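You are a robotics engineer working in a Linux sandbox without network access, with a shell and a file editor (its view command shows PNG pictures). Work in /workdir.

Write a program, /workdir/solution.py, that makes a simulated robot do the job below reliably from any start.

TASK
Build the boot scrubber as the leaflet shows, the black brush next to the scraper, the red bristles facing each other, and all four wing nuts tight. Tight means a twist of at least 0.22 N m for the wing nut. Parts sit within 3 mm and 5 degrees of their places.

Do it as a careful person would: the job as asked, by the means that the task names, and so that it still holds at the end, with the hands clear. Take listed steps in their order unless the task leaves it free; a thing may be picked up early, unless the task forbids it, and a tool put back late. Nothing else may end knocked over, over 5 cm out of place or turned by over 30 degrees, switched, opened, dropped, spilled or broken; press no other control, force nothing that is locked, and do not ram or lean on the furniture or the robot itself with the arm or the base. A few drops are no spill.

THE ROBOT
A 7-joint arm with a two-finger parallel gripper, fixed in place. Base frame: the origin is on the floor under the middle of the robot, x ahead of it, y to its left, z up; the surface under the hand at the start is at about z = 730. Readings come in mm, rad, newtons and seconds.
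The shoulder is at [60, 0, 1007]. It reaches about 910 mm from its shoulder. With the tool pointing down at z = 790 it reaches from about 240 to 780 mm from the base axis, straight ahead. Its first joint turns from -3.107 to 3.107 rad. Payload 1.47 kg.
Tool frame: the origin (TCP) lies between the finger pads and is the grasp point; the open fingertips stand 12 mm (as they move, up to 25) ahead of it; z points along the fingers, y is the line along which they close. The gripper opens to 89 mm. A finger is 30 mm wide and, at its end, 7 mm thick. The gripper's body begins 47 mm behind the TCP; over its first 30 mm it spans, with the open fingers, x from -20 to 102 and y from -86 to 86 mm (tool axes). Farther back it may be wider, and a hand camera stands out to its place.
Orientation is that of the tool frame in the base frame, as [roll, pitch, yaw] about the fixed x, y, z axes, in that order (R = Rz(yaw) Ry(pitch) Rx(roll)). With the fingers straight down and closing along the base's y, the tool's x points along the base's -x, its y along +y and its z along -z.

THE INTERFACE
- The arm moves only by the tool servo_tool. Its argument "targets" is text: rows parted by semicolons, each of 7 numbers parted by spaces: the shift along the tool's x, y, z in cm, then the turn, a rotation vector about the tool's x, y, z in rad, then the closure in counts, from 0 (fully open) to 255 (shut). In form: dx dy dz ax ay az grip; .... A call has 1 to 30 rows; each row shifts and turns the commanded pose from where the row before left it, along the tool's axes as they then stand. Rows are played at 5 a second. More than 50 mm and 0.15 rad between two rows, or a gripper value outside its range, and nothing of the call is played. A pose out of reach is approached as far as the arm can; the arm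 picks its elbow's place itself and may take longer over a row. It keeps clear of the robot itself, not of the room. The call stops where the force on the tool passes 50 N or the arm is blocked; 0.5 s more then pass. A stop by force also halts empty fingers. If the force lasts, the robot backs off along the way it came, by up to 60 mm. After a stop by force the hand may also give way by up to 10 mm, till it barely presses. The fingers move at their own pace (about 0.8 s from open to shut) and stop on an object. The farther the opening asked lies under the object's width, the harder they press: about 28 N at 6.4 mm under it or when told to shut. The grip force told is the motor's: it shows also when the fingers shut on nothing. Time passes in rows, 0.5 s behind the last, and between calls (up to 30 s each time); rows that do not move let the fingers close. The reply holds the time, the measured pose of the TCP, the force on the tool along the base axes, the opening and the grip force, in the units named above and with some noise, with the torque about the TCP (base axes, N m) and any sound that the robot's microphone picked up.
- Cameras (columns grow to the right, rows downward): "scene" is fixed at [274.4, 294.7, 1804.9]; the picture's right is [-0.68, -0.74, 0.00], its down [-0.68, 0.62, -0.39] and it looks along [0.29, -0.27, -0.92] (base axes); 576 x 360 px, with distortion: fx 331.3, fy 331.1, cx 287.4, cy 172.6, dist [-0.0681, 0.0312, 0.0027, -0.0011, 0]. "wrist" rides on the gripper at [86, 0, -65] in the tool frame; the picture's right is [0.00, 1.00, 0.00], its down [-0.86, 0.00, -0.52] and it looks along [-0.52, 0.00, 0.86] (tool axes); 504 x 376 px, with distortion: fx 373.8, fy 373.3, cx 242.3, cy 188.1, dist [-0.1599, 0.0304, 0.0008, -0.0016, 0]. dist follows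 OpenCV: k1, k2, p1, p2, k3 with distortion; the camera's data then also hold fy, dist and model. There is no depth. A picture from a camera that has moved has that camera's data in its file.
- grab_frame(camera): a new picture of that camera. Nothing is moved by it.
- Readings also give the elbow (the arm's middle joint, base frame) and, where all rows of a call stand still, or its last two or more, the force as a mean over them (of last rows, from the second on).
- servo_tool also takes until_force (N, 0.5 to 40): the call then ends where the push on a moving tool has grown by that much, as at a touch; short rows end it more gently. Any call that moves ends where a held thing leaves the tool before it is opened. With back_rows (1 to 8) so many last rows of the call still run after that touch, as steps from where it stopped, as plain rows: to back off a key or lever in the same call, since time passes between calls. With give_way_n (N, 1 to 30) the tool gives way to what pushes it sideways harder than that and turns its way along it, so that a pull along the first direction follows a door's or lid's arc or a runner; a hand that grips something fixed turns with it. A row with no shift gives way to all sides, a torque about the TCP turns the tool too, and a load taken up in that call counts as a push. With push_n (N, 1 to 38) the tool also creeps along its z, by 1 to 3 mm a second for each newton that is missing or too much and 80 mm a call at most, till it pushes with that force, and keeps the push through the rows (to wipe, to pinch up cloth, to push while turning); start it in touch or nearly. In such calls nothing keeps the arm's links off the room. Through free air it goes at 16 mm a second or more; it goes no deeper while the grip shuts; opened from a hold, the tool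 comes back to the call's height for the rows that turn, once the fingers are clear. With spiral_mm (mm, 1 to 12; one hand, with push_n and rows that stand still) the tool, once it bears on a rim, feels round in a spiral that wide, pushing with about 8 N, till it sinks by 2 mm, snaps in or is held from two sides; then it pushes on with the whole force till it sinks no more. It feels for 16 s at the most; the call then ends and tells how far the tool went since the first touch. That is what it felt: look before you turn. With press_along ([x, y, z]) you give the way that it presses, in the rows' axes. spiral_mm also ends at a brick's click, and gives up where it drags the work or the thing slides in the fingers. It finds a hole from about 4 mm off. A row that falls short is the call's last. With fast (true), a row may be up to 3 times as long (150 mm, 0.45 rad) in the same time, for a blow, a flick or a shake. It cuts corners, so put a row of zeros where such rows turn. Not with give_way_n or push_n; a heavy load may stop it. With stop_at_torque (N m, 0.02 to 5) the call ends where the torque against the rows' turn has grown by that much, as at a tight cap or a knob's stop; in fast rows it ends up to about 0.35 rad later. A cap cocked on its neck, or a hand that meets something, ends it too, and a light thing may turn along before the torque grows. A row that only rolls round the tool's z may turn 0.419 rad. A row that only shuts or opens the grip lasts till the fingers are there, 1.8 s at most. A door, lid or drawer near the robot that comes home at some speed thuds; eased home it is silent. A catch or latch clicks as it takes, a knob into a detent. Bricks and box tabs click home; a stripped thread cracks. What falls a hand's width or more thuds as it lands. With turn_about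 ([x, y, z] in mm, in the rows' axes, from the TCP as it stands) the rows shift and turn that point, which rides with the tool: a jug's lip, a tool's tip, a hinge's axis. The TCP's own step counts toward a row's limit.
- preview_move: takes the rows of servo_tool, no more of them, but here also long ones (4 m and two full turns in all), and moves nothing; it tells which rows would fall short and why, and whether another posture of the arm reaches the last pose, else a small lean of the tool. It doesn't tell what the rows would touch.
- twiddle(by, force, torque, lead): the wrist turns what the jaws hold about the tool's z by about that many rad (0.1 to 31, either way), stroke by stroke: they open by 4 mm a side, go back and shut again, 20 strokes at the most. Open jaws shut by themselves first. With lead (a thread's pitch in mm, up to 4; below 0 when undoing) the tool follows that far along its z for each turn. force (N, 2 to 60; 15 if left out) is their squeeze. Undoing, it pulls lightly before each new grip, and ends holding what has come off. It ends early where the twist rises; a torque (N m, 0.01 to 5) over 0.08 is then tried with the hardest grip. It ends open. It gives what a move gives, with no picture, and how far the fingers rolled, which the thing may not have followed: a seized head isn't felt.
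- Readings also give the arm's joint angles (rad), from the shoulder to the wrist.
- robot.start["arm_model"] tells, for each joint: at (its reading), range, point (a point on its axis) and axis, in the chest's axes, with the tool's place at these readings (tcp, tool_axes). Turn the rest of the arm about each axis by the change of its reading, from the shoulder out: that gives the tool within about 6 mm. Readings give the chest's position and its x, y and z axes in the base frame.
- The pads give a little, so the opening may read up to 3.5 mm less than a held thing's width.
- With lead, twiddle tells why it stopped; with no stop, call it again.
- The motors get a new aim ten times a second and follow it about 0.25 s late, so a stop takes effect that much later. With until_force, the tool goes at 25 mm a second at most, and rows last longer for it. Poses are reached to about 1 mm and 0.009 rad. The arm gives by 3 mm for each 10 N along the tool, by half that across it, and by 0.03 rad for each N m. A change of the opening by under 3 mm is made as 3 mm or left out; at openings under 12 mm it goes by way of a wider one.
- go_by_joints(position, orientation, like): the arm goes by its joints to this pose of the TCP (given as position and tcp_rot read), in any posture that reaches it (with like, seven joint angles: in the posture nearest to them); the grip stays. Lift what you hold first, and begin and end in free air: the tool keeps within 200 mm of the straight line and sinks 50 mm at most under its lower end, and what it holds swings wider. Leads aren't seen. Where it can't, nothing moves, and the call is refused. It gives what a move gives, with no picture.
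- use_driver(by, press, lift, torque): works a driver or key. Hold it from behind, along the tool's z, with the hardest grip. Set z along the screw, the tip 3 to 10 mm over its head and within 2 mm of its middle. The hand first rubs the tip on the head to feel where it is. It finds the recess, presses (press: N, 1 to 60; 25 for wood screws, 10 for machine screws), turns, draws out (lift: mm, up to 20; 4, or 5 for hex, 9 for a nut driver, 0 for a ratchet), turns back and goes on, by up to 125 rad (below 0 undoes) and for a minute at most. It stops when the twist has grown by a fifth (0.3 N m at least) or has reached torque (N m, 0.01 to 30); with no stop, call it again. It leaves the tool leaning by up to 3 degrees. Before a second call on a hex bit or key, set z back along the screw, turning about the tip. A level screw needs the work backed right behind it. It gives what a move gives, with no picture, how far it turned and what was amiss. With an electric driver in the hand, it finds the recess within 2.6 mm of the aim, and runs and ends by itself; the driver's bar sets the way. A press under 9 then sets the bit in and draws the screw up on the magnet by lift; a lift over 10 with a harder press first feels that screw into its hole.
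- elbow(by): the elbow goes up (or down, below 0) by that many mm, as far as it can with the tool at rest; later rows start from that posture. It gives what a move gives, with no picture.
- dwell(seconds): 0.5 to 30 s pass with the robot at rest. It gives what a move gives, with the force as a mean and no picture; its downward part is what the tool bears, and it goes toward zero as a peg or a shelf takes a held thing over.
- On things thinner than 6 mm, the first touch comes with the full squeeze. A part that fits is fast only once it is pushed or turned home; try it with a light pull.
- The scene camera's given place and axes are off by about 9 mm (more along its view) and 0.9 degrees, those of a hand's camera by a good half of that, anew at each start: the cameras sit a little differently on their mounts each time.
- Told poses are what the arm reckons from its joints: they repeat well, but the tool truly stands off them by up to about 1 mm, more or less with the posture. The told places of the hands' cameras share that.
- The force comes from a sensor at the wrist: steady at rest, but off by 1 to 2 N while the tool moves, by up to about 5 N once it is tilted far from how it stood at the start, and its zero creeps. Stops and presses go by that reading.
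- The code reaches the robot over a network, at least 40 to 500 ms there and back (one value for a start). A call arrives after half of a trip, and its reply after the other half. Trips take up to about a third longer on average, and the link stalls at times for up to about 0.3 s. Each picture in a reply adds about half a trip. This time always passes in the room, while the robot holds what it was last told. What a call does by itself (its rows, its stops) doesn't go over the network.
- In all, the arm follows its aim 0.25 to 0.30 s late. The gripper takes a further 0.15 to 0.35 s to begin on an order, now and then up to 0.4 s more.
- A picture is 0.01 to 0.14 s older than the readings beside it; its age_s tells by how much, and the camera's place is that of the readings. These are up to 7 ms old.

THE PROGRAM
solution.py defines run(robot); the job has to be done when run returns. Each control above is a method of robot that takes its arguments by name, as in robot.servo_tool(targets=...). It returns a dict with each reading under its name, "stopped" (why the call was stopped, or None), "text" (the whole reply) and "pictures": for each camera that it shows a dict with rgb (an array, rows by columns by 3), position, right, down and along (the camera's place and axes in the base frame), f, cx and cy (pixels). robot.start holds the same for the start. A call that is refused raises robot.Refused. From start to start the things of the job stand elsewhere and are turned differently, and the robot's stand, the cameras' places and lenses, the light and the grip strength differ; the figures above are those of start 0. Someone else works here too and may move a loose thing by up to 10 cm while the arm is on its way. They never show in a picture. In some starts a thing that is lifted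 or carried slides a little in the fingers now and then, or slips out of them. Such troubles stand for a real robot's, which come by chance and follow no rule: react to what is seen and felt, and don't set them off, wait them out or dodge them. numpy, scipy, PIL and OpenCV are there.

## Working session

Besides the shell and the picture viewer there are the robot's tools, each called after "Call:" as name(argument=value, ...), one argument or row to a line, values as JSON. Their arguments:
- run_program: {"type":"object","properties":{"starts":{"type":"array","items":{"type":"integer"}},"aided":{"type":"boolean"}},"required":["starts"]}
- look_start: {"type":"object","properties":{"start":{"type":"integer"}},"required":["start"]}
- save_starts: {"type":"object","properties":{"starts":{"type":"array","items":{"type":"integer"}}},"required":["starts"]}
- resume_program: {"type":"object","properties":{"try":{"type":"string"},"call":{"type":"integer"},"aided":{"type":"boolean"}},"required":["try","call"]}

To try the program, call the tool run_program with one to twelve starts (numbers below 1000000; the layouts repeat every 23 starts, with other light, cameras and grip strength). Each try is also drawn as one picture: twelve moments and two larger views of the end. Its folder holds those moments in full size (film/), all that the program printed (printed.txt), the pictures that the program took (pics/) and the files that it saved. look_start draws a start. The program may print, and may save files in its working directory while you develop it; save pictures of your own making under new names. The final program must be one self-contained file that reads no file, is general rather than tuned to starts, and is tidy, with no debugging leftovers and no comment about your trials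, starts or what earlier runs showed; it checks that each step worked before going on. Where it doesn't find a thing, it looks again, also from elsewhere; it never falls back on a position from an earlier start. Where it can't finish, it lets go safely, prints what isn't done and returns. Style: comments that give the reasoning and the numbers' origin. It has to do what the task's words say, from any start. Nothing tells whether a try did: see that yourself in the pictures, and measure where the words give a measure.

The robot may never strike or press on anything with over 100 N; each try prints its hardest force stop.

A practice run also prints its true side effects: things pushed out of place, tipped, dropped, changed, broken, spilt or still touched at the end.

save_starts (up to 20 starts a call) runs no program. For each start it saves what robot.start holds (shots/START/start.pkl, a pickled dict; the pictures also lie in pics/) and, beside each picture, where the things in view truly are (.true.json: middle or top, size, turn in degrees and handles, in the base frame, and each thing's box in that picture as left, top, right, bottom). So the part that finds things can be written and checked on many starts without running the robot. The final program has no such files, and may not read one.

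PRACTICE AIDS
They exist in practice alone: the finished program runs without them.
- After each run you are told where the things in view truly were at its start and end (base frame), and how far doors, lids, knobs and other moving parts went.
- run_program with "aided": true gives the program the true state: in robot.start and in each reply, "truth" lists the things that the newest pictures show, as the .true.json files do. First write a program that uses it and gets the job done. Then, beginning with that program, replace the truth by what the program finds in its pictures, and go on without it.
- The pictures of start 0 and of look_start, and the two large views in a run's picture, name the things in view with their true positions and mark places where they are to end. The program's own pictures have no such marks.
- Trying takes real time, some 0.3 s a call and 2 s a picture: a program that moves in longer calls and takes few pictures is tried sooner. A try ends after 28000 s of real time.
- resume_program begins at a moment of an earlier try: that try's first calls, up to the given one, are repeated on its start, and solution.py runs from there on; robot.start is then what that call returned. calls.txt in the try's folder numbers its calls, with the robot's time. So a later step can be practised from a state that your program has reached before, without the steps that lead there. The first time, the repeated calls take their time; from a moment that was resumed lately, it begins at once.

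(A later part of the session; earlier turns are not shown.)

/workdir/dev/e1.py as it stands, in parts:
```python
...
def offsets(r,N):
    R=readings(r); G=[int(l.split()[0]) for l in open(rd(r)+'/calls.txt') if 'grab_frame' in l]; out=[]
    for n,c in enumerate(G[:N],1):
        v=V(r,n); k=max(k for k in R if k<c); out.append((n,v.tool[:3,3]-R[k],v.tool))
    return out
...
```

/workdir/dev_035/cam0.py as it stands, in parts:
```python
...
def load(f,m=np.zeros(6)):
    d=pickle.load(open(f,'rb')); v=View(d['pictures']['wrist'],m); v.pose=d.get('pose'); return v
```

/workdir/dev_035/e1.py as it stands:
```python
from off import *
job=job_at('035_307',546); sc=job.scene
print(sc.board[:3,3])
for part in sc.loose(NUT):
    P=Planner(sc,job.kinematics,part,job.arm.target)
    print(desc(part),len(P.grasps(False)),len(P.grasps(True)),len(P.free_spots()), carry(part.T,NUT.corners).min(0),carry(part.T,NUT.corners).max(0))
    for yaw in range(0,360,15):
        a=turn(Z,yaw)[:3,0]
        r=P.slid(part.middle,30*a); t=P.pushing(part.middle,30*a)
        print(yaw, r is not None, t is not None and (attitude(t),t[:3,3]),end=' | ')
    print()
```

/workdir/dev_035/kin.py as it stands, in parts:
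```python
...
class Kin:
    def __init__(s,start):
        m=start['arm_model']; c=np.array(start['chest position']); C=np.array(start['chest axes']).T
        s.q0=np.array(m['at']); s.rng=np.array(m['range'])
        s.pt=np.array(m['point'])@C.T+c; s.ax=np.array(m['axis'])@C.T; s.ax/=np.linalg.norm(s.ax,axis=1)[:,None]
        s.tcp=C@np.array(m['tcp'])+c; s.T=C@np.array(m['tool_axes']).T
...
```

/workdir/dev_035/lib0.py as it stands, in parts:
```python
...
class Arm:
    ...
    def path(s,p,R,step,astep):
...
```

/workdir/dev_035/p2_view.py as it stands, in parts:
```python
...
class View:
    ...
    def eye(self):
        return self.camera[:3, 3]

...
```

```bash
cd /workdir/dev; sed -n 340,660p p7_job.py; cat harness.py; cat dv.py; cat build.py
```

```text
    def enter(self, seated, way):
        """Lower the part from over its seat till it is guided. `seated` is the tool's pose at the end, `way` mm under that."""
        arm, kind = self.arm, self.part.kind
        mouth = shift(z=way) @ seated

        def is_in():    # told by the reading: far out, the arm gives by a millimetre a newton before a touch ends a move
            return arm.tool[2, 3] < mouth[2, 3] - 3.5

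        if arm.feel(shift(z=3) @ mouth, 5, 5):
            log('   too high', arm.tool[2, 3] - mouth[2, 3], 'f', arm.force)  #DEV
            return False
        arm.feel(shift(z=-6.5) @ mouth, 3)
        if is_in():
            return True
        log('   touch at', arm.tool[2, 3] - mouth[2, 3], 'f', arm.force, 't', arm.torque * 100)  #DEV
        if kind in (SIDE, STRIP):    # pressed on one stud, these would pivot in the fingers
            return False
        # A graze on the edge gives way to a firmer push, or to a steady one; a true miss is felt out in a spiral.
        arm.feel(shift(z=-9) @ mouth, 7)
        log('   firmer', arm.tool[2, 3] - mouth[2, 3], 'f', arm.force, 'stopped' * bool(arm.stopped))  #DEV
        for search in ({}, {"spiral_mm": 4}):
            if not is_in():
                self.base_in_doubt |= bool(search)
                arm.rows([STILL] * 6, push_n=8, press_along=(arm.tool[:3, :3].T @ -Z).round(4).tolist(), **search)
                log('   spiral to' if search else '   pushed to', (arm.tool - seated)[:3, 3], 'way', way, arm.stopped)  #DEV
        # Far off its aim, a small part has only slid down beside the stud.
        return is_in() and np.linalg.norm((arm.tool - seated)[:2, 3]) < (4.8 if kind.small else 8)

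    def pass_shoulder(self, height):
        """Feel the part past the studs' shoulders, which it meets with the tool at this height."""
        arm = self.arm
        level = placed(arm.target, (*arm.target[:2, 3], height))
        # A firm push on one shoulder would pivot a side brush in the fingers and wedge it, so the touch is light.
        for aim in 0.6 * np.array(AIMS):    # it passes from about 0.6 mm off
            arm.feel(shift(*aim, 4) @ level, 6, 4)
            arm.feel(shift(*aim, -5) @ level, 3)
            log('   shoulder', aim, arm.tool[2, 3] - height, 'f', arm.force, 't', arm.torque * 100, 'stopped' * bool(arm.stopped))  #DEV
            if arm.tool[2, 3] < height - 3.5:
                return

    def build_in(self, goal):
        """Lower the held part into a seat, and return its pose there."""
        arm, scene, kind, as_taken = self.arm, self.scene, self.part.kind, self.held
        seat, way = inverse(scene.base) @ goal, scene.base[2, 3] + ENTRY[kind] - carry(goal, kind.corners)[:, 2].min()
        aims = iter(AIMS)
        for count in range(len(AIMS) if kind in (SIDE, STRIP) else 5):
            if self.check_base():
                aims = iter(AIMS)
            goal, planner = scene.base @ seat, Planner(scene, self.kinematics, self.part, arm.target)
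            self.cross_to(shift(z=way) @ goal @ inverse(self.held))
            view = self.picture()
            in_doubt = not self.measure_in_hand(view) and (count > 3 or self.has_turned())
            if in_doubt or not planner.can_build_in(self.held, self.width, goal, spare=0):
                break
            if count == 0 and scene.base_has_moved(view):
                log('   base has moved')  #DEV
                self.base_in_doubt = True
                continue
            seated = shift(*next(aims)) @ goal @ inverse(self.held)
            arm.move(shift(z=way + 15) @ seated)
            if self.enter(seated, way):
                if kind in (TUBE, SIDE):
                    self.pass_shoulder(seated[2, 3] + way - STUD_TOP + SHOULDER)
                # A slide in the fingers is not always seen rightly, so the hand feels on as far as it would have without.
                depth = min(T[2, 3] + planner.drop(T, self.width) for T in (seated, goal @ inverse(as_taken)))
                if arm.tool[2, 3] > depth + 2:
                    arm.feel(shift(z=depth + 1 - arm.target[2, 3]) @ arm.target, 14, 4)
                log('   lowered', (arm.tool - seated)[:3, 3], 'drop', depth - seated[2, 3], 'f', arm.force, 'stopped' * bool(arm.stopped))  #DEV
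                return goal
        self.base_in_doubt = True
        raise Trouble("it would not go in")

    def press_on(self, point, top, force):
        """Press with shut fingers from the height `top` down to a point; returns how far above it they were stopped."""
        arm = self.arm
        self.rise(top + 14)
        tool = arm.target
        tip = np.r_[carry(tool, fingertip(0) * Z)[:2], finger_points(tool, 0)[:, 2].min()]
        tool = self.raised(pose(point - tip) @ tool, 0)
        arm.rows([0] + arm.steps_to(shift(z=top - point[2] + 10) @ tool, 30))
        if arm.opening > 3:
            raise Trouble("the fingers closed on something")
        arm.feel(shift(z=-12) @ tool, force, 2.5)
        return arm.tool[2, 3] - tool[2, 3]

    def is_seated(self, part, goal):
        """Whether a part that was let go sits in its place: a long one is pressed home and felt, a tube is looked at."""
        kind = part.kind
        if kind is TUBE:
            self.rise()
            for turned in (0, 70, -70):
                view = self.look_at(carry(goal, kind.middle), 230, turned) if turned else self.picture()
                blockers = view and self.scene.blockers(kind, goal, [view], part)
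                T = view and fit(kind.features, goal, [view], blockers, FLAT / (8, 8, 1, 1, 1, 8), pose(goal[:3, 3]), (2, 0.6))
                log('   seated?', view and (view.n, contrast(kind.features, T, [view], blockers), (T - goal)[:3, 3]))  #DEV
                if view and contrast(kind.features, T, [view], blockers)[0] > 0.4 and np.linalg.norm((T - goal)[:3, 3]) < 3:
                    return True
            return False
        # A part on two studs may have wedged askew, high on them; a firm press on its higher end frees it.
        top = max(carry(T, kind.corners)[:, 2].max() for T in (part.T, goal))
        for along in (0, 40, -40, 0) if kind in (SIDE, STRIP) else (0,):
            excess = self.press_on(carry(goal, (along, 0, TOPS[kind])), top, 18 if along else 10)
            log('   pressed', along, excess, 'f', self.arm.force)  #DEV
            if excess < -2:
                return False
            if along == 0 and excess < 3:    # the arm gives by 1 mm of these
                return True
        return False

    # -- Turning the nuts --

    def key_pose(self, tool, nut, height):
        """The pose nearest to `tool` with the fingertips so high on a nut, as upright over it as the reach allows."""
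        tips = nut.T[:3, 3] + height * Z
        away = unit((tips - self.kinematics.shoulder) * (1, 1, 0))
        for lean in np.radians(np.arange(0, 12, 0.5)):
            rotation = rotation_of(swing(tool[:3, 2], unit(away * np.tan(lean) - Z))) @ tool[:3, :3]
            key = pose(tips, rotation) @ shift(z=-fingertip(KEY_SLOT))
            if self.kinematics.stretch(key) < STRETCH - 2:
                break
        return key

    def steps_to_key(self, nut, height):
        return self.arm.steps_to(self.key_pose(self.arm.target, nut, height), 5, eased=False)

    def tighten(self, nut, idle_force, idle_torque):
        """Pinch the wings and turn on in small steps. True once the twist, measured at rest, is enough."""
        arm = self.arm

        def twist():
            return (idle_torque - arm.torque) @ arm.tool[:3, 2]

        # Fingers that pinch the stud instead would feel its friction as a twist, so they are set higher then.
        for higher in (0, 1, 2):
            arm.rows([KEY_SLOT] * bool(higher) + self.steps_to_key(nut, PINCH_HEIGHT + higher) + [0, STILL])
            log('     pinch', higher, arm.joints[6], twist(), 'w', arm.opening, arm.squeeze)  #DEV
            if arm.opening < 6 or twist() >= TIGHT:
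                break
        else:
            return False
        while twist() < TIGHT and arm.opening > 1.5 and arm.joints[6] < 2.85:
            arm.rows(rolling(0.12 if twist() < 0.22 else 0.06) + [STILL] * 2)
            log('     twist', arm.joints[6], twist(), 'w', arm.opening, arm.squeeze, 'f', arm.force)  #DEV
            if np.linalg.norm((arm.force - idle_force)[:2]) > 9:    # it has only one wing, and would drag the base
                return False
        return twist() >= TIGHT and arm.opening > 1.5

    def turn_nut(self, nut, snug):
        """With the open fingers round a nut, turn it down in half turns till it is snug, and then tight."""
        arm, idle = self.arm, (self.arm.force, self.arm.torque)
        seat = self.scene.base[2, 3] + NUT_SEAT
        # The thread is 5.6 turns long. Each stroke ends at 1.6 rad of the last joint, which leaves 1.2 to tighten with.
        for _ in range(17):
            if snug:
                if nut.T[2, 3] < seat + 4:    # the count of turns is rough
                    nut.T[2, 3] = seat
                nut.tight = self.tighten(nut, *idle)
                if nut.tight or arm.opening < 1.5:
                    break
            back = rolling(-np.pi - KEY_PLAY) if arm.joints[6] > 1.0 else []
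            arm.rows([KEY_FREE if back else KEY_SLOT] + self.steps_to_key(nut, KEY_HEIGHT) + back + [KEY_SLOT])
            start = arm.joints[6]
            snug = not arm.rows(rolling(1.6 - start), stop_at_torque=0.1)
            log('     stroke', start, arm.joints[6], 'z', nut.T[2, 3] - seat, 'f', arm.force, 'tz', arm.torque[2] * 100, 'w', arm.opening, 'stopped' * snug)  #DEV
            nut.T[2, 3] = max(seat, nut.T[2, 3] - PITCH * max(0, arm.joints[6] - start - KEY_PLAY) / (2 * np.pi))
            if snug:
                arm.rows(rolling(-0.25))    # the fingers come square to the wings
        log('   tight' if nut.tight else '   NOT TIGHT', 'z', nut.T[2, 3] - seat)  #DEV
        nut.T = placed(turn(Z, heading(arm.tool)), nut.T[:3, 3])
        nut.run_down = nut.tight
        arm.grip(KEY_FREE)
        if not nut.tight:
            self.base_in_doubt = True
            raise Trouble("the nut did not get tight")

    def revisit(self, nut):
        """Look at a nut on its stud, and go on turning it from where it is."""
        arm, scene = self.arm, self.scene
        self.check_base()
        views = []
        for turned in (0, 80, -80):
            views += self.look_round(nut.middle, 215, (turned,))
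            if scene.follow_nut(nut, views):
                break
        else:
            scene.forget(nut)
            raise Trouble("the nut is not on its stud")
        log('   nut seen', views[-1].n, desc(nut), nut.value, 'z', nut.T[2, 3] - scene.base[2, 3] - NUT_SEAT, true_of(nut, views[-1]))  #DEV
        snug = nut.run_down or nut.T[2, 3] < scene.base[2, 3] + NUT_SEAT + 4
        if snug:
            nut.T[2, 3] = scene.base[2, 3] + NUT_SEAT
        keys = [self.key_pose(pointing(heading(nut.T) + half), nut, PINCH_HEIGHT if snug else KEY_HEIGHT) for half in (0, 180)]
        key = min(keys, key=lambda T: abs((heading(T) - self.bearing(T[:3, 3]) + 150) % 360 - 180))
        arm.set_opening(KEY_FREE)
        self.cross_to(key)
        self.descend(key, KEY_FREE)
        self.turn_nut(nut, snug)

    # -- The steps in their order --

    def attempt(self, kind, seats):
        """One go at bringing a part nearer to being built in."""
        scene = self.scene
        if scene.slack_nuts():
            return self.revisit(scene.slack_nuts()[0])
        self.check_base()
        seats = self.empty(kind, seats)
        if not scene.loose(kind):
            self.search_for(kind)
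        # What stands goes first, and what is near the robot before what lies behind it.
        part = min(scene.loose(kind), key=lambda p: (p.tries, lean_of(p) > 35, np.linalg.norm(p.middle[:2])))
        log('fetch', desc(part), 'call', LOG['call'])  #DEV
        part.tries += 1
        plan = self.close_in(part, seats)
        if isinstance(plan, Shove):
            return self.push(part, plan)
        self.take(part, plan.grasp)
        goal = plan.goal
        if not plan.final:
            self.put_down(goal)
            part.tries = 0
            if part.kind is not FLAT_SCRAPER:
                return
            self.scoop_up(part)
            goal = next(Planner(scene, self.kinematics, part, self.arm.target).ways_in(self.held, self.width, seats), seats[0])
        goal = self.build_in(goal)
        self.let_go()
        if kind is not NUT and not self.is_seated(part, goal):
            self.base_in_doubt = True
            raise Trouble("it does not sit in its place")
        part.T, part.built_in = goal, True
        if kind is NUT:
            self.turn_nut(part, snug=False)

    def empty(self, kind, seats):
        filled = [part.middle for part in self.scene.parts if part.kind is kind and part.built_in]
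        seats = [self.scene.base @ seat for seat in seats]
        return [seat for seat in seats if all(np.linalg.norm((carry(seat, kind.middle) - middle)[:2]) > 20 for middle in filled)]

    def lay_aside(self):
        """Put the held part down on a free spot, or else back. The scraper only stands where it came from."""
        part = self.part
        self.rise()
        part.T = self.arm.tool @ self.held
        planner = Planner(self.scene, self.kinematics, part, self.arm.target)
        spots = [] if part.kind is SCRAPER else planner.free_spots()
        goals = (goal for leans in planner.leans(False) for goal in planner.ways_down(self.held, self.width, spots, leans))
        self.put_down(next(goals, self.origin))

    def recover(self):
        """Free the hand after a step has gone wrong."""
        arm = self.arm
        for _ in range(3):
            try:
                if self.part is not None:
                    arm.grip(0)
                    if arm.opening > 1.5:
                        return self.lay_aside()
                    self.part.T = arm.tool @ self.held
                    self.scene.forget(self.part)
                    self.part = None
                if arm.closure == 255:
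                    arm.grip(arm.opening + RELEASE)
                return self.rise()
            except Trouble as trouble:
                log('TROUBLE in recover', trouble)  #DEV
                arm.rows(arm.steps_to(shift(z=15) @ arm.target, 10))
        if self.part is not None:
            arm.feel(shift(z=-200) @ arm.target, 4, 4)
            self.let_go()

    def persist(self, is_done, action, tries, failure):
        """Repeat an action, clearing up after each mishap, till its aim is reached."""
        for _ in range(tries):
            if is_done():
                return
            if self.scene: checkpoint(self)  #DEV
            self.intended = []
            try:
                action()
            except (Trouble, ValueError) as trouble:    # a fit that has nothing to go by raises the latter
                log('TROUBLE', trouble, traceback.format_exc() * (not isinstance(trouble, Trouble)))  #DEV
                self.failed += self.intended
                self.recover()
        if not is_done():
            raise GiveUp(failure)

    def carry_out(self, kind, seats):
        # A nut that lies on its head takes three goes when all is well; the rest are for mishaps.
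        self.persist(lambda: not self.empty(kind, seats) and not self.scene.slack_nuts(), lambda: self.attempt(kind, seats),
                     12 * len(seats) + 5, f"a {kind.name} could not be built in")

    def build(self):
        self.persist(lambda: self.scene, lambda: self.survey(self.find_base()), 3, "the base was not found")
        for kind, seats in STEPS:
            self.carry_out(kind, seats)
        # Each nut is tried once more: its neighbour may have drawn the strip down since.
        for part in self.scene.parts:
            part.tight = False
        self.carry_out(*STEPS[-1])


def run(robot):
    robot = Spy(robot)  #DEV
    job = Job(robot)
    restore(job)  #DEV
    try:
        job.build()
        print("The boot scrubber is built, and its four wing nuts are tight.")
    except Exception as reason:    # whatever went wrong, what is held has to be put down
        log(traceback.format_exc())  #DEV
        parts = job.scene.parts if job.scene else []
        built = [part.kind for part in parts if part.built_in and (part.tight or part.kind is not NUT)]
        left = [f"{kind.count - built.count(kind)} x {kind.name}" for kind, _ in STEPS if built.count(kind) < kind.count]
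        print(f"Not finished: {reason}. Not built in: {', '.join(left) or 'nothing'}.")
    finally:  #DEV
        log('end', time.time() - LOG['t0'])  #DEV
    job.recover()
    job.arm.rows(job.arm.steps_to(job.raised(job.arm.target, job.safe_height + 60), 45))

# ---- development harness ----
import pickle, time, traceback
np.set_printoptions(precision=1, suppress=True, linewidth=200)
LOG = {'n': 0, 'f': None, 'arm': None, 't0': time.time()}
def log(*a):
    if LOG['f'] is None: LOG['f'] = open('log.txt', 'w')
    arm = LOG['arm']
    print('%6.1f' % (arm.clock if arm else 0), *[round(float(x), 2) if isinstance(x, (float, np.floating)) else x for x in a], file=LOG['f'], flush=True)
def keep(view):
    LOG['n'] += 1; view.n = LOG['n']
    pickle.dump(dict(picture=LOG['pic'], opening=view.opening, mount=view.mount, balance=LOG['arm'].balance if LOG['arm'] else np.ones(3), truth=LOG['truth']), open('v%03d.pkl' % LOG['n'], 'wb'))
    view.truth = LOG['truth']
def note(view, parts, held=False):
    pickle.dump([(kname(p.kind), p.T, held) for p in parts], open('n%03d.pkl' % view.n, 'wb'))
def kname(k): return k.name + ('' if k is k.proper else '/%.0f' % (np.degrees(np.arctan2(k.proper_pose[2, 1], k.proper_pose[2, 2])) % 360))
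def desc(p):
    t = np.degrees(np.arccos(np.clip(p.T[2, 2], -1, 1)))
    return f"{kname(p.kind)} {p.middle.round(1)} yaw {heading(p.T):.0f} tilt {t:.0f} xz {np.degrees(np.arcsin(np.clip(p.T[2, 0], -1, 1))):.0f}"
def true_of(p, view):
    L = [t for t in (view.truth or []) if p.kind.name in t['name']]
    if not L: return ''
    t = min(L, key=lambda t: np.linalg.norm(t['centre'] - p.middle))
    return f"| true {t['centre']} yaw {t['yaw']} tilt {t['tilt']}"
def six(step): return np.r_[step[:3], np.degrees(step[3:])].round(1)
class Spy:
    def __init__(s, robot):
        s.robot = robot; s.start = robot.start; s.Refused = robot.Refused; s.n = 0
        if STATE:
            s.n = STATE['call']; LOG['call'] = s.n
        LOG['start'] = {k: v for k, v in s.start.items() if k not in ('pictures', 'truth')}; LOG['last'] = LOG['start']
    def __getattr__(s, name):
        def call(**k):
            r = getattr(s.robot, name)(**k)
            s.n += 1; LOG['call'] = s.n
            if name == 'grab_frame': LOG['pic'] = r['pictures'][k['camera']]; LOG['truth'] = r.get('truth')
            else:
                LOG['last'] = {a: r[a] for a in ('position', 'tcp_rot', 'joint angles', 'grip_width', 'wrist_force', 'wrist_torque', 'gripper_force', 'stopped', 'clock')}
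                extra = [l for l in r['text'].split('\n') if l.split(':')[0] in ('sound', 'heard', 'the tool went since the first touch') or 'thud' in l or 'crack' in l]
                with open('trace.txt', 'a') as f:
                    print(s.n, r['clock'], name, k['targets'].count(';') + 1 if 'targets' in k else '', {a: b for a, b in k.items() if a not in ('targets', 'like', 'position', 'orientation')}, r['position'], 'f', r['wrist_force'], 't', r['wrist_torque'], 'w', r['grip_width'], r['gripper_force'], 'q', np.round(r['joint angles'], 2).tolist(), (r['stopped'] or '')[:70], extra, file=f)
                if extra and 'touch' not in extra[0]: log('SOUND', extra)
            return r
        return call
def attitude(T): return 'yaw %.0f tilt %.0f roll %.0f' % (heading(T), np.degrees(np.arcsin(T[2, 0])), np.degrees(np.arcsin(T[2, 1])))
STATE = None
def checkpoint(job):
    a, S = job.arm, job.scene
    pickle.dump(dict(call=LOG['call'], n=LOG['n'], start=LOG['start'], last=LOG['last'], base=S.base, board=S.board, safe=job.safe_height,
                     parts=[dict(p.__dict__, kind=kname(p.kind)) for p in S.parts], arm={k: getattr(a, k) for k in ('mount', 'balance', 'offsets', 'closure', 'aim')}), open('s%03d.pkl' % LOG['call'], 'wb'))
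def restore(job):
    if not STATE: return
    job.arm.__dict__.update(STATE['arm']); job.scene = Scene(STATE['base']); job.scene.board = STATE.get('board', STATE['base']); job.safe_height = STATE['safe']; job.bench_middle = job.scene.board[1, 3]; LOG['n'] = STATE['n']
    for d in STATE['parts']:
        p = Part(None, None); p.__dict__.update(d); p.kind = next(k for k in KINDS if kname(k) == d['kind']); job.scene.parts.append(p)
    pickle.dump((job.arm.mount, job.arm.balance, job.scene.base), open('calibration.pkl', 'wb'))
def log_hand(job, view, held):
    H = job.held if held is None else held; p = Part(job.part.kind, view.tool @ H); note(view, [p], True)
    d = six(np.r_[(H - job.held)[:3, 3], vector_of(H[:3, :3] @ job.held[:3, :3].T)])
    log('   in hand', view.n, 'DOUBT' * (held is None), d[[0, 2, 4]], np.array(getattr(view, 'rating', ())).round(2).tolist(), 'w', job.arm.opening, desc(p), true_of(p, view))
import glob
for _f in sorted(glob.glob('/workdir/dev/p[1-9]_*.py')): exec(compile(open(_f).read(),_f,'exec'))
import pickle,glob,re
np.set_printoptions(precision=2,suppress=True,linewidth=200)
MT=pickle.load(open('/workdir/dev/mounts.pkl','rb'))
def ld(run,n):
    f=glob.glob(f'/workdir/runs/{run}*')[0] if '_' not in run else f'/workdir/runs/{run}'
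    d=pickle.load(open(f'{f}/{n}.pkl','rb')); m,bal,B=MT[f[-7:]]; v=View(d['pictures']['wrist'],d['pose'][2],m,bal); v.d=d; v.B=B@shift(z=5); return v
def fingers(w):
    t=23.63-55+np.sqrt(55**2-(w/2-8.92)**2); h=w/2
    return [b for s in(-1,1) for b in (box((-13.8,13.8),(s*h,s*(h+2)),(t-.6,t-42)),box((-15,15),(s*(h+2),s*(h+8)),(t,t-46)),box((-13,13),(s*(h+8),s*(h+14)),(t-15,t-70)))]
def dimfit(items,shape,D,free,reaches=(8,5,3,2,2),prior=np.ones(6)*1e-2,spacing=1.5):
    """items: [pose, views]; shape(D)-> list of (material,[corner arrays])"""
    for reach in reaches:
        C=[]
        for i,(T,V) in enumerate(items):
            for v in V:
                bl=[(f,v.tool) for f in fingers(v.opening)]
                for gi,(mat,cs) in enumerate(shape(D)):
                    sol=[Solid(c,spacing) for c in cs]; ids,P,N=outline(v,sol,T,bl)
                    if len(P)==0: continue
                    E,st=find_edges(v,mat,v.project(carry(T,P)),N,reach); k=st>(.12 if mat in('light','shade') else .35)
                    if k.sum()<3: continue
                    ids=ids[k]; n0=np.cumsum([0]+[len(q.corners) for q in sol])
                    C.append((i,v,gi,np.array([n0[a]+sol[a].ends[0][b] for a,b in ids]),np.array([n0[a]+sol[a].ends[1][b] for a,b in ids]),np.array([sol[a].ends[2][b] for a,b in ids]),N[k],E[k]))
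        nf=len(free) if reach<=5 else 0; z0=np.r_[[D[k] for k in free[:nf]],np.zeros(6*len(items))]
        def res(z):
            S=[np.vstack(cs) for m,cs in shape(dict(D,**dict(zip(free,z[:nf]))))]; Ts=[nudged(it[0],z[nf+6*i:nf+6*i+6]*[1,1,1,.03,.03,.03]) for i,it in enumerate(items)]
            return np.concatenate([((v.project(carry(Ts[i],S[g][a]+f*(S[g][b]-S[g][a])))-E)*N).sum(1) for i,v,g,a,b,f,N,E in C]+[(z[:nf]-z0[:nf])*.3,z[nf:]*np.tile(prior,len(items))])
        r=least_squares(res,z0,loss='cauchy',f_scale=reach/5,max_nfev=15); z=r.x; D.update(zip(free,z[:nf]))
        for i,it in enumerate(items): it[0]=nudged(it[0],z[nf+6*i:nf+6*i+6]*[1,1,1,.03,.03,.03])
    print({k:round(float(v),2) for k,v in D.items()},'med',np.median(abs(r.fun)))
    for T,V in items: print('  ',T[:3,3],'x',T[:3,0],'z',T[:3,2])
def crop(v,T,groups,size=300,r=None,gam=.7):
    pts=np.vstack([v.project(carry(T,s.corners)) for g in groups for s in g]); lo,hi=pts.min(0).clip(0,v.size),pts.max(0).clip(0,v.size); c=(lo+hi)/2; r=r or (hi-lo).max()/2+8; sc=size/2/r
    M=np.array([[sc,0,-sc*(c[0]-r)],[0,sc,-sc*(c[1]-r)]]); im=cv2.warpAffine(v.rgb,M,(size,size),flags=cv2.INTER_CUBIC); im=(255*(im.clip(0,255)/255.)**gam).astype(np.uint8)
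    for g in groups:
        _,P,_=outline(v,g,T)
        if len(P):
            for u in v.project(carry(T,P))*sc+M[:,2]: cv2.circle(im,tuple(map(int,u*16)),14,(255,0,255),-1,cv2.LINE_AA,4)
    return im
def sheet(ims,nc=6):
    ims=list(ims)
    while len(ims)%nc: ims.append(ims[0]*0)
    cv2.imwrite('/workdir/pics/t.png',np.vstack([np.hstack(ims[i:i+nc]) for i in range(0,len(ims),nc)])[:,:,::-1])
def show(items,shape,D,size=300):
    G=[[Solid(c,1.5) for c in cs] for m,cs in shape(D)]
    return [crop(v,T,G,size) for T,V in items for v in V]
def B3(xs,ys,zs): return np.array(list(itertools.product(xs,ys,zs)),float)
def CY(r,zs,x=0,y=0): return np.array([p for z in zs for p in ring(r,z,x,y)])
def ortho(v,T,xs,ys,z,s=10,grid=5,gam=.6,norm=True):
    """top view in frame T at height z; x to the right, y up"""
    gx=np.arange(xs[0],xs[1],1/s); gy=np.arange(ys[1],ys[0],-1/s); P=np.stack([*np.meshgrid(gx,gy),np.full((len(gy),len(gx)),float(z))],-1)
    u=np.float32(v.project(carry(T,P))); im=cv2.remap(v.rgb,u[...,0],u[...,1],cv2.INTER_CUBIC).clip(0,255)
    if norm: im=im*255/max(60,np.percentile(im,99))
    im=np.ascontiguousarray((255*(im.clip(0,255)/255)**gam).astype(np.uint8))
    for x in np.arange(np.ceil(xs[0]/grid)*grid,xs[1],grid):
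        for y in np.arange(np.ceil(ys[0]/grid)*grid,ys[1],grid): cv2.circle(im,(int((x-xs[0])*s),int((ys[1]-y)*s)),1,(255,255,0),-1)
        if x%(2*grid)==0: cv2.putText(im,'%d'%x,(int((x-xs[0])*s)-8,10),0,.35,(255,0,0),1)
    for y in np.arange(np.ceil(ys[0]/grid/2)*grid*2,ys[1],grid*2): cv2.putText(im,'%d'%y,(0,int((ys[1]-y)*s)+3),0,.35,(255,0,0),1)
    return im
def draw(v,parts,sc=1,gam=.75,blk=True):
    im=cv2.resize((255*(v.rgb.clip(0,255)/255)**gam).astype(np.uint8),None,fx=sc,fy=sc,interpolation=cv2.INTER_CUBIC)
    for p in parts:
        for f in (p.kind.features_in_hand if getattr(p,'held',0) else p.kind.features):
            P,_=outline(v,f,p.T,finger_bodies(v.tool,v.opening) if blk else ())
            if len(P):
                for u in (v.project(carry(p.T,P))+.5)*sc-.5: cv2.circle(im,tuple(map(int,u*16)),10,(255,0,255),-1,cv2.LINE_AA,4)
    return im
def kname(k): return k.name + ('' if k is k.proper else '/%.0f' % (np.degrees(np.arctan2(k.proper_pose[2, 1], k.proper_pose[2, 2])) % 360))
def desc(p):
    t=np.degrees(np.arccos(np.clip(p.T[2,2],-1,1)))
    return f"{kname(p.kind)} {p.middle.round(1)} yaw {heading(p.T):.0f} tilt {t:.0f} xz {np.degrees(np.arcsin(p.T[2,0])):.0f} v {np.round(getattr(p,'value',0),2)}"
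KN={kname(k):k for k in KINDS}
def lv(run,n):
    f=f'/workdir/runs/{run}'; d=pickle.load(open(f'{f}/v{n:03d}.pkl','rb'))
    try: m,bal,B=pickle.load(open(f'{f}/calibration.pkl','rb'))
    except Exception: m,bal,B=d['mount'],d['balance'],None
    v=View(d['picture'],d['opening'],m,bal); v.truth=d['truth']; v.B=B; v.n=n; v.parts=[]
    try:
        for name,T,held in pickle.load(open(f'{f}/n{n:03d}.pkl','rb')):
            p=Part(KN[name],T); p.held=held; v.parts.append(p)
    except FileNotFoundError: pass
    return v
def lab(im,t): im=np.ascontiguousarray(im); cv2.putText(im,str(t),(4,14),0,.5,(255,255,0),1,cv2.LINE_AA); return im
"""build.py final | dev [RUN CALL] [FILE]"""
import sys,glob,re,base64
mode=sys.argv[1]; a=sys.argv[2:]
src='\n\n'.join(open(f).read().strip('\n')+'\n' for f in sorted(glob.glob('/workdir/dev/p[0-9]_*.py')))
if mode=='final':
    src='\n'.join(l for l in src.split('\n') if not l.rstrip().endswith('#DEV'))
else:
    src+=open('/workdir/dev/harness.py').read()
    if len(a)>=2:
        r,s=a[0].split('_'); src+="import base64\nSTATE = pickle.loads(base64.b64decode(%r))\n"%base64.b64encode(open(f'/workdir/runs/{r}_start{s}/s{int(a[1]):03d}.pkl','rb').read()); a=a[2:]
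    if a: src+='\n'+open(a[0]).read()
compile(src,'solution','exec')
open('/workdir/solution.py','w').write(src); print(len(src.split('\n')),'lines')
```

```bash
cd /workdir/dev; cat e1.py | head -60; cat e2.py; python3 - <<'E'
import pickle
d=pickle.load(open('/workdir/shots/2009/start.pkl','rb'))
for k,v in d.items():
    if k=='pictures':
        for c,p in v.items(): print(c,{a:(b if a!='rgb' else b.shape) for a,b in p.items()})
    elif k!='arm_model': print(k,repr(v)[:600])
E
cat off.py
```

```text
from off import *
import re
def readings(r):
    out={}
    for l in open(rd(r)+'/trace.txt'):
        m=re.match(r'(\d+) .*?\} \[([^]]*)\]',l); out[int(m[1])]=np.array(m[2].split(','),float)
    return out
def offsets(r,N):
    R=readings(r); G=[int(l.split()[0]) for l in open(rd(r)+'/calls.txt') if 'grab_frame' in l]; out=[]
    for n,c in enumerate(G[:N],1):
        v=V(r,n); k=max(k for k in R if k<c); out.append((n,v.tool[:3,3]-R[k],v.tool))
    return out
if __name__=='__main__':
    for n,o,T in offsets('037_1019',47): print(n,o.round(1),attitude(T),T[:3,3].round(0))
from off import *
rows=[]
for d in sorted(glob.glob('/workdir/shots/*/start.pkl'),key=lambda d:int(d.split('/')[-2])):
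    S=pickle.load(open(d,'rb')); p=S['pictures']['wrist']
    R=pose(S['position'],Rotation.from_euler('xyz',S['tcp_rot']).as_matrix())
    v=View(p,88,STATED_MOUNT,np.ones(3)); s=six(step_between(R,v.tool))
    c=v.raw.reshape(-1,3); lap=cv2.Laplacian(v.raw.mean(2),cv2.CV_32F)
    rows.append((int(d.split('/')[-2]),*s,*v.size,p['f'],p['cx'],p['cy'],p['dist'][0],*np.median(c,0),np.median(abs(lap))))
A=np.array(rows); np.set_printoptions(precision=2,linewidth=200); print(len(A))
print(np.percentile(A[:,1:],(0,5,50,95,100),axis=0))
print(A[(abs(A[:,3])>0.7)|(np.hypot(A[:,1],A[:,2])>2.4)])
for k in (9,10,11,13,16): print(k,A[np.argsort(A[:,k])[[0,1,-2,-1]],0])
pickle.dump(A,open('starts.pkl','wb'))
stopped None
text 'clock: 0.0\nposition: [412.6, 44.3, 1040.7]\ntcp_rot: [-3.141, 0.0, -3.142]\nwrist_force: [0.0, 0.0, 0.0]\nwrist_torque: [0.0, 0.0, 0.0]\ngrip_width: 88.8\ngripper_force: 0.1\njoint angles: [1.408, -0.836, -0.892, 2.192, -0.616, 1.56, -2.419]\nelbow: [69.0, -199.1, 1228.0]\nchest position: [0.1, -0.0, 1006.9]\nchest axes: [[1.0, 0.0004, 0.0], [-0.0004, 1.0, 0.0], [0.0, 0.0, 1.0]]'
clock 0.0
position [412.6, 44.3, 1040.7]
tcp_rot [-3.141, 0.0, -3.142]
wrist_force [0.0, 0.0, 0.0]
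wrist_torque [0.0, 0.0, 0.0]
grip_width 88.8
gripper_force 0.1
joint angles [1.408, -0.836, -0.892, 2.192, -0.616, 1.56, -2.419]
elbow [69.0, -199.1, 1228.0]
chest position [0.1, -0.0, 1006.9]
chest axes [[1.0, 0.0004, 0.0], [-0.0004, 1.0, 0.0], [0.0, 0.0, 1.0]]
scene {'position': array([-118.8, -917.6, 1307. ]), 'right': array([ 0.7927, -0.6096,  0.    ]), 'down': array([-0.2136, -0.2778, -0.9366]), 'along': array([ 0.5709,  0.7425, -0.3505]), 'f': 464.3, 'cx': 287.4, 'cy': 172.6, 'fy': 464.1, 'dist': array([-0.0681,  0.0312,  0.0027, -0.0011,  0.    ]), 'model': 'radial', 'age_s': 0.054, 'rgb': (360, 576, 3)}
wrist {'position': array([ 327.1,   42.9, 1103.1]), 'right': array([-5.e-04,  1.e+00, -3.e-04]), 'down': array([8.559e-01, 5.000e-04, 5.171e-01]), 'along': array([ 5.171e-01, -1.000e-04, -8.559e-01]), 'f': 373.8, 'cx': 242.3, 'cy': 188.1, 'fy': 373.3, 'dist': array([-0.1599,  0.0304,  0.0008, -0.0016,  0.    ]), 'model': 'radial', 'age_s': 0.036, 'rgb': (376, 504, 3)}
from dv import *
import time,sys,os
def log(*a): print(*[round(float(x),2) if isinstance(x,(float,np.floating)) else x for x in a])
def six(step): return np.r_[step[:3], np.degrees(step[3:])].round(1)
def attitude(T): return 'yaw %.0f tilt %.0f roll %.0f' % (heading(T), np.degrees(np.arcsin(T[2, 0])), np.degrees(np.arcsin(T[2, 1])))
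LOG={}
def note(*a): pass
def true_of(p, view):
    L = [t for t in (getattr(view,'truth',None) or []) if p.kind.name in t['name']]
    if not L: return ''
    t = min(L, key=lambda t: np.linalg.norm(t['centre'] - p.middle))
    return f"| true {t['centre']} yaw {t['yaw']} tilt {t['tilt']}"
def rd(r): a,b=r.split('_'); return f'/workdir/runs/{a}_start{b}'
def calls(r): return sorted(int(os.path.basename(f)[1:-4]) for f in glob.glob(rd(r)+'/s[0-9]*.pkl'))
def job_at(r,call):
    call=max(c for c in calls(r) if c<=call)
    S=pickle.load(open(f'{rd(r)}/s{call:03d}.pkl','rb'))
    class R: start=dict(S['start'],**S['last'])
    job=Job(R); job.arm.__dict__.update(S['arm']); job.scene=Scene(S['base']); job.scene.board=Scene(S.get('board',S['base'])).board; job.safe_height=S['safe']; job.bench_middle=job.scene.board[1,3]; job.n=S['n']
    for d in S['parts']:
        p=Part(None,None); p.__dict__.update(d); p.kind=next(k for k in KINDS if kname(k)==d['kind']); job.scene.parts.append(p)
    return job
def job_for_view(r,n):
    return job_at(r,max([c for c in calls(r) if pickle.load(open(f"{rd(r)}/s{c:03d}.pkl","rb"))["n"]<n] or calls(r)[:1]))
def V(r,n): return lv(os.path.basename(rd(r)),n)
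import dv as _dv
for _k in ('log','six','attitude','LOG','note','true_of'): setattr(_dv,_k,globals()[_k])
def zoom(v,parts,z=3,r=60,mat=None,c=None):
    im=draw(v,parts,z) if mat is None else np.dstack([np.uint8(cv2.resize(v.score[mat],None,fx=z,fy=z).clip(0,2)*127)]*3)
    c=(v.project(parts[0].middle if c is None else c)*z).astype(int); R=int(r*z)
    im=cv2.copyMakeBorder(im,R,R,R,R,cv2.BORDER_CONSTANT); c=c.clip(0,v.size*z)
    return lab(im[c[1]:c[1]+2*R,c[0]:c[0]+2*R],getattr(v,'n',''))
```

```bash
cd /workdir/dev; cat > e3.py <<'E'
from e1 import *
for d in sorted(glob.glob('/workdir/runs/03[0457]_start*')):
    r=os.path.basename(d).replace('_start','_')
    try: O=offsets(r,4)
    except Exception as e: print(r,e); continue
    A=np.vstack([np.c_[np.eye(3),T[:2,:3].T] for n,o,T in O]); y=np.concatenate([T[:3,:3].T@o for n,o,T in O])
    x=np.linalg.lstsq(np.vstack([A,0.1*np.eye(5)]),np.r_[y,np.zeros(5)],rcond=None)[0]
    print(r,x.round(2),'|b| %.2f'%np.linalg.norm(x[:3]),'res %.2f'%np.std(y-A@x),'sv %.2f'%np.linalg.svd(A)[1][-1])
E
python3 e3.py
```

```text
030_184 [ 0.08 -0.15  0.2   1.23 -0.95] |b| 0.26 res 0.19 sv 1.55
030_185 [ 0.45 -0.07 -0.12  1.11  0.58] |b| 0.47 res 0.09 sv 1.56
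030_186 [ 0.22 -0.03 -0.18  0.63 -0.86] |b| 0.29 res 0.10 sv 1.54
030_187 [ 0.4  -0.04  0.12  1.13  0.88] |b| 0.41 res 0.29 sv 1.57
030_188 [ 0.24 -0.19 -0.14 -1.16  0.7 ] |b| 0.34 res 0.11 sv 1.57
030_189 [ 0.35  0.18 -0.03  0.68 -0.84] |b| 0.39 res 0.11 sv 1.56
030_190 [ 0.35 -0.07 -0.03 -1.54 -0.62] |b| 0.36 res 0.18 sv 1.56
030_191 [ 0.25  0.01 -0.08  1.54  0.07] |b| 0.26 res 0.18 sv 1.54
030_192 [0.29 0.02 0.09 0.88 0.88] |b| 0.31 res 0.12 sv 1.53
030_193 [ 0.15 -0.08 -0.02 -0.13  1.05] |b| 0.17 res 0.22 sv 1.55
030_194 [ 0.32  0.25 -0.1   0.51 -1.19] |b| 0.42 res 0.14 sv 1.56
030_196 [ 0.21  0.11 -0.13  0.16 -1.26] |b| 0.27 res 0.26 sv 1.56
034_241 [ 0.34  0.14  0.09 -0.77  0.82] |b| 0.38 res 0.09 sv 1.55
034_243 [ 0.27  0.03  0.04  1.32 -0.32] |b| 0.27 res 0.19 sv 1.56
034_244 [ 0.17 -0.02  0.09 -0.92 -0.32] |b| 0.19 res 0.20 sv 1.54
034_245 [ 0.32 -0.08 -0.   -1.68 -0.09] |b| 0.33 res 0.12 sv 1.56
034_246 [ 0.15  0.04  0.02  0.42 -0.84] |b| 0.16 res 0.17 sv 1.56
034_247 [ 0.13 -0.11  0.12  0.75  1.01] |b| 0.20 res 0.15 sv 1.56
034_248 [ 0.36 -0.01  0.01  0.37 -1.28] |b| 0.36 res 0.13 sv 1.56
034_249 [ 0.27 -0.04 -0.04 -0.51  1.4 ] |b| 0.27 res 0.15 sv 1.56
034_250 [ 0.25  0.04 -0.07 -1.21 -0.06] |b| 0.26 res 0.13 sv 1.55
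034_251 [ 0.11 -0.2   0.02 -0.47  1.05] |b| 0.23 res 0.18 sv 1.55
034_252 [ 0.37 -0.02  0.   -1.41  0.94] |b| 0.37 res 0.11 sv 1.56
034_254 [ 0.54 -0.22  0.04  0.85  1.07] |b| 0.58 res 0.33 sv 1.56
035_299 [ 0.15  0.02 -0.1   1.07 -0.7 ] |b| 0.18 res 0.18 sv 1.55
035_300 [ 0.3   0.18 -0.11 -1.05  0.99] |b| 0.37 res 0.17 sv 1.56
035_301 [ 0.3  -0.11 -0.07  0.94 -0.96] |b| 0.33 res 0.22 sv 1.54
035_302 [-0.05  0.18  0.15  1.4  -0.42] |b| 0.24 res 0.21 sv 1.57
035_303 [ 0.19 -0.08  0.02 -0.26  1.32] |b| 0.20 res 0.14 sv 1.57
035_304 [ 0.13  0.05  0.1  -0.91 -0.95] |b| 0.17 res 0.18 sv 1.56
035_305 [ 0.38 -0.1   0.05 -1.23  0.46] |b| 0.40 res 0.16 sv 1.55
035_306 [ 0.21 -0.15 -0.04  1.08  0.12] |b| 0.26 res 0.16 sv 1.54
035_307 [ 0.19 -0.09 -0.09  1.36 -1.1 ] |b| 0.23 res 0.16 sv 1.53
035_308 [ 0.32  0.21 -0.04 -0.63  1.38] |b| 0.39 res 0.25 sv 1.55
035_309 [ 0.32 -0.06  0.05  0.83 -1.52] |b| 0.33 res 0.13 sv 1.56
035_311 [ 0.32 -0.   -0.13  1.21 -0.97] |b| 0.35 res 0.17 sv 1.56
037_1012 [ 0.69 -0.04 -0.29 -0.15  1.07] |b| 0.75 res 0.49 sv 1.55
037_1013 [ 0.13 -0.13 -0.08 -1.32 -0.84] |b| 0.21 res 0.21 sv 1.56
037_1014 [ 0.26 -0.07  0.09  1.17 -0.92] |b| 0.28 res 0.09 sv 1.54
037_1015 [ 0.24 -0.18 -0.16 -0.72 -1.17] |b| 0.35 res 0.19 sv 1.57
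037_1016 [ 0.43 -0.02  0.06 -0.11 -1.01] |b| 0.44 res 0.09 sv 1.57
037_1017 [ 0.35  0.02 -0.05  1.2   0.77] |b| 0.36 res 0.12 sv 1.56
037_1018 [ 0.33 -0.05  0.05  0.37 -1.56] |b| 0.34 res 0.16 sv 1.56
037_1019 [ 2.22  0.02  1.14  1.39 -0.27] |b| 2.49 res 0.24 sv 1.54
037_1020 [ 0.34 -0.15 -0.31  0.22 -1.72] |b| 0.48 res 0.17 sv 1.53
037_1021 [ 0.18  0.11 -0.1   0.51 -1.15] |b| 0.23 res 0.14 sv 1.55
037_1022 [ 0.35 -0.17  0.14  1.01  0.42] |b| 0.42 res 0.15 sv 1.55
037_1023 [ 0.26 -0.2   0.11  1.14  0.64] |b| 0.34 res 0.18 sv 1.55
```

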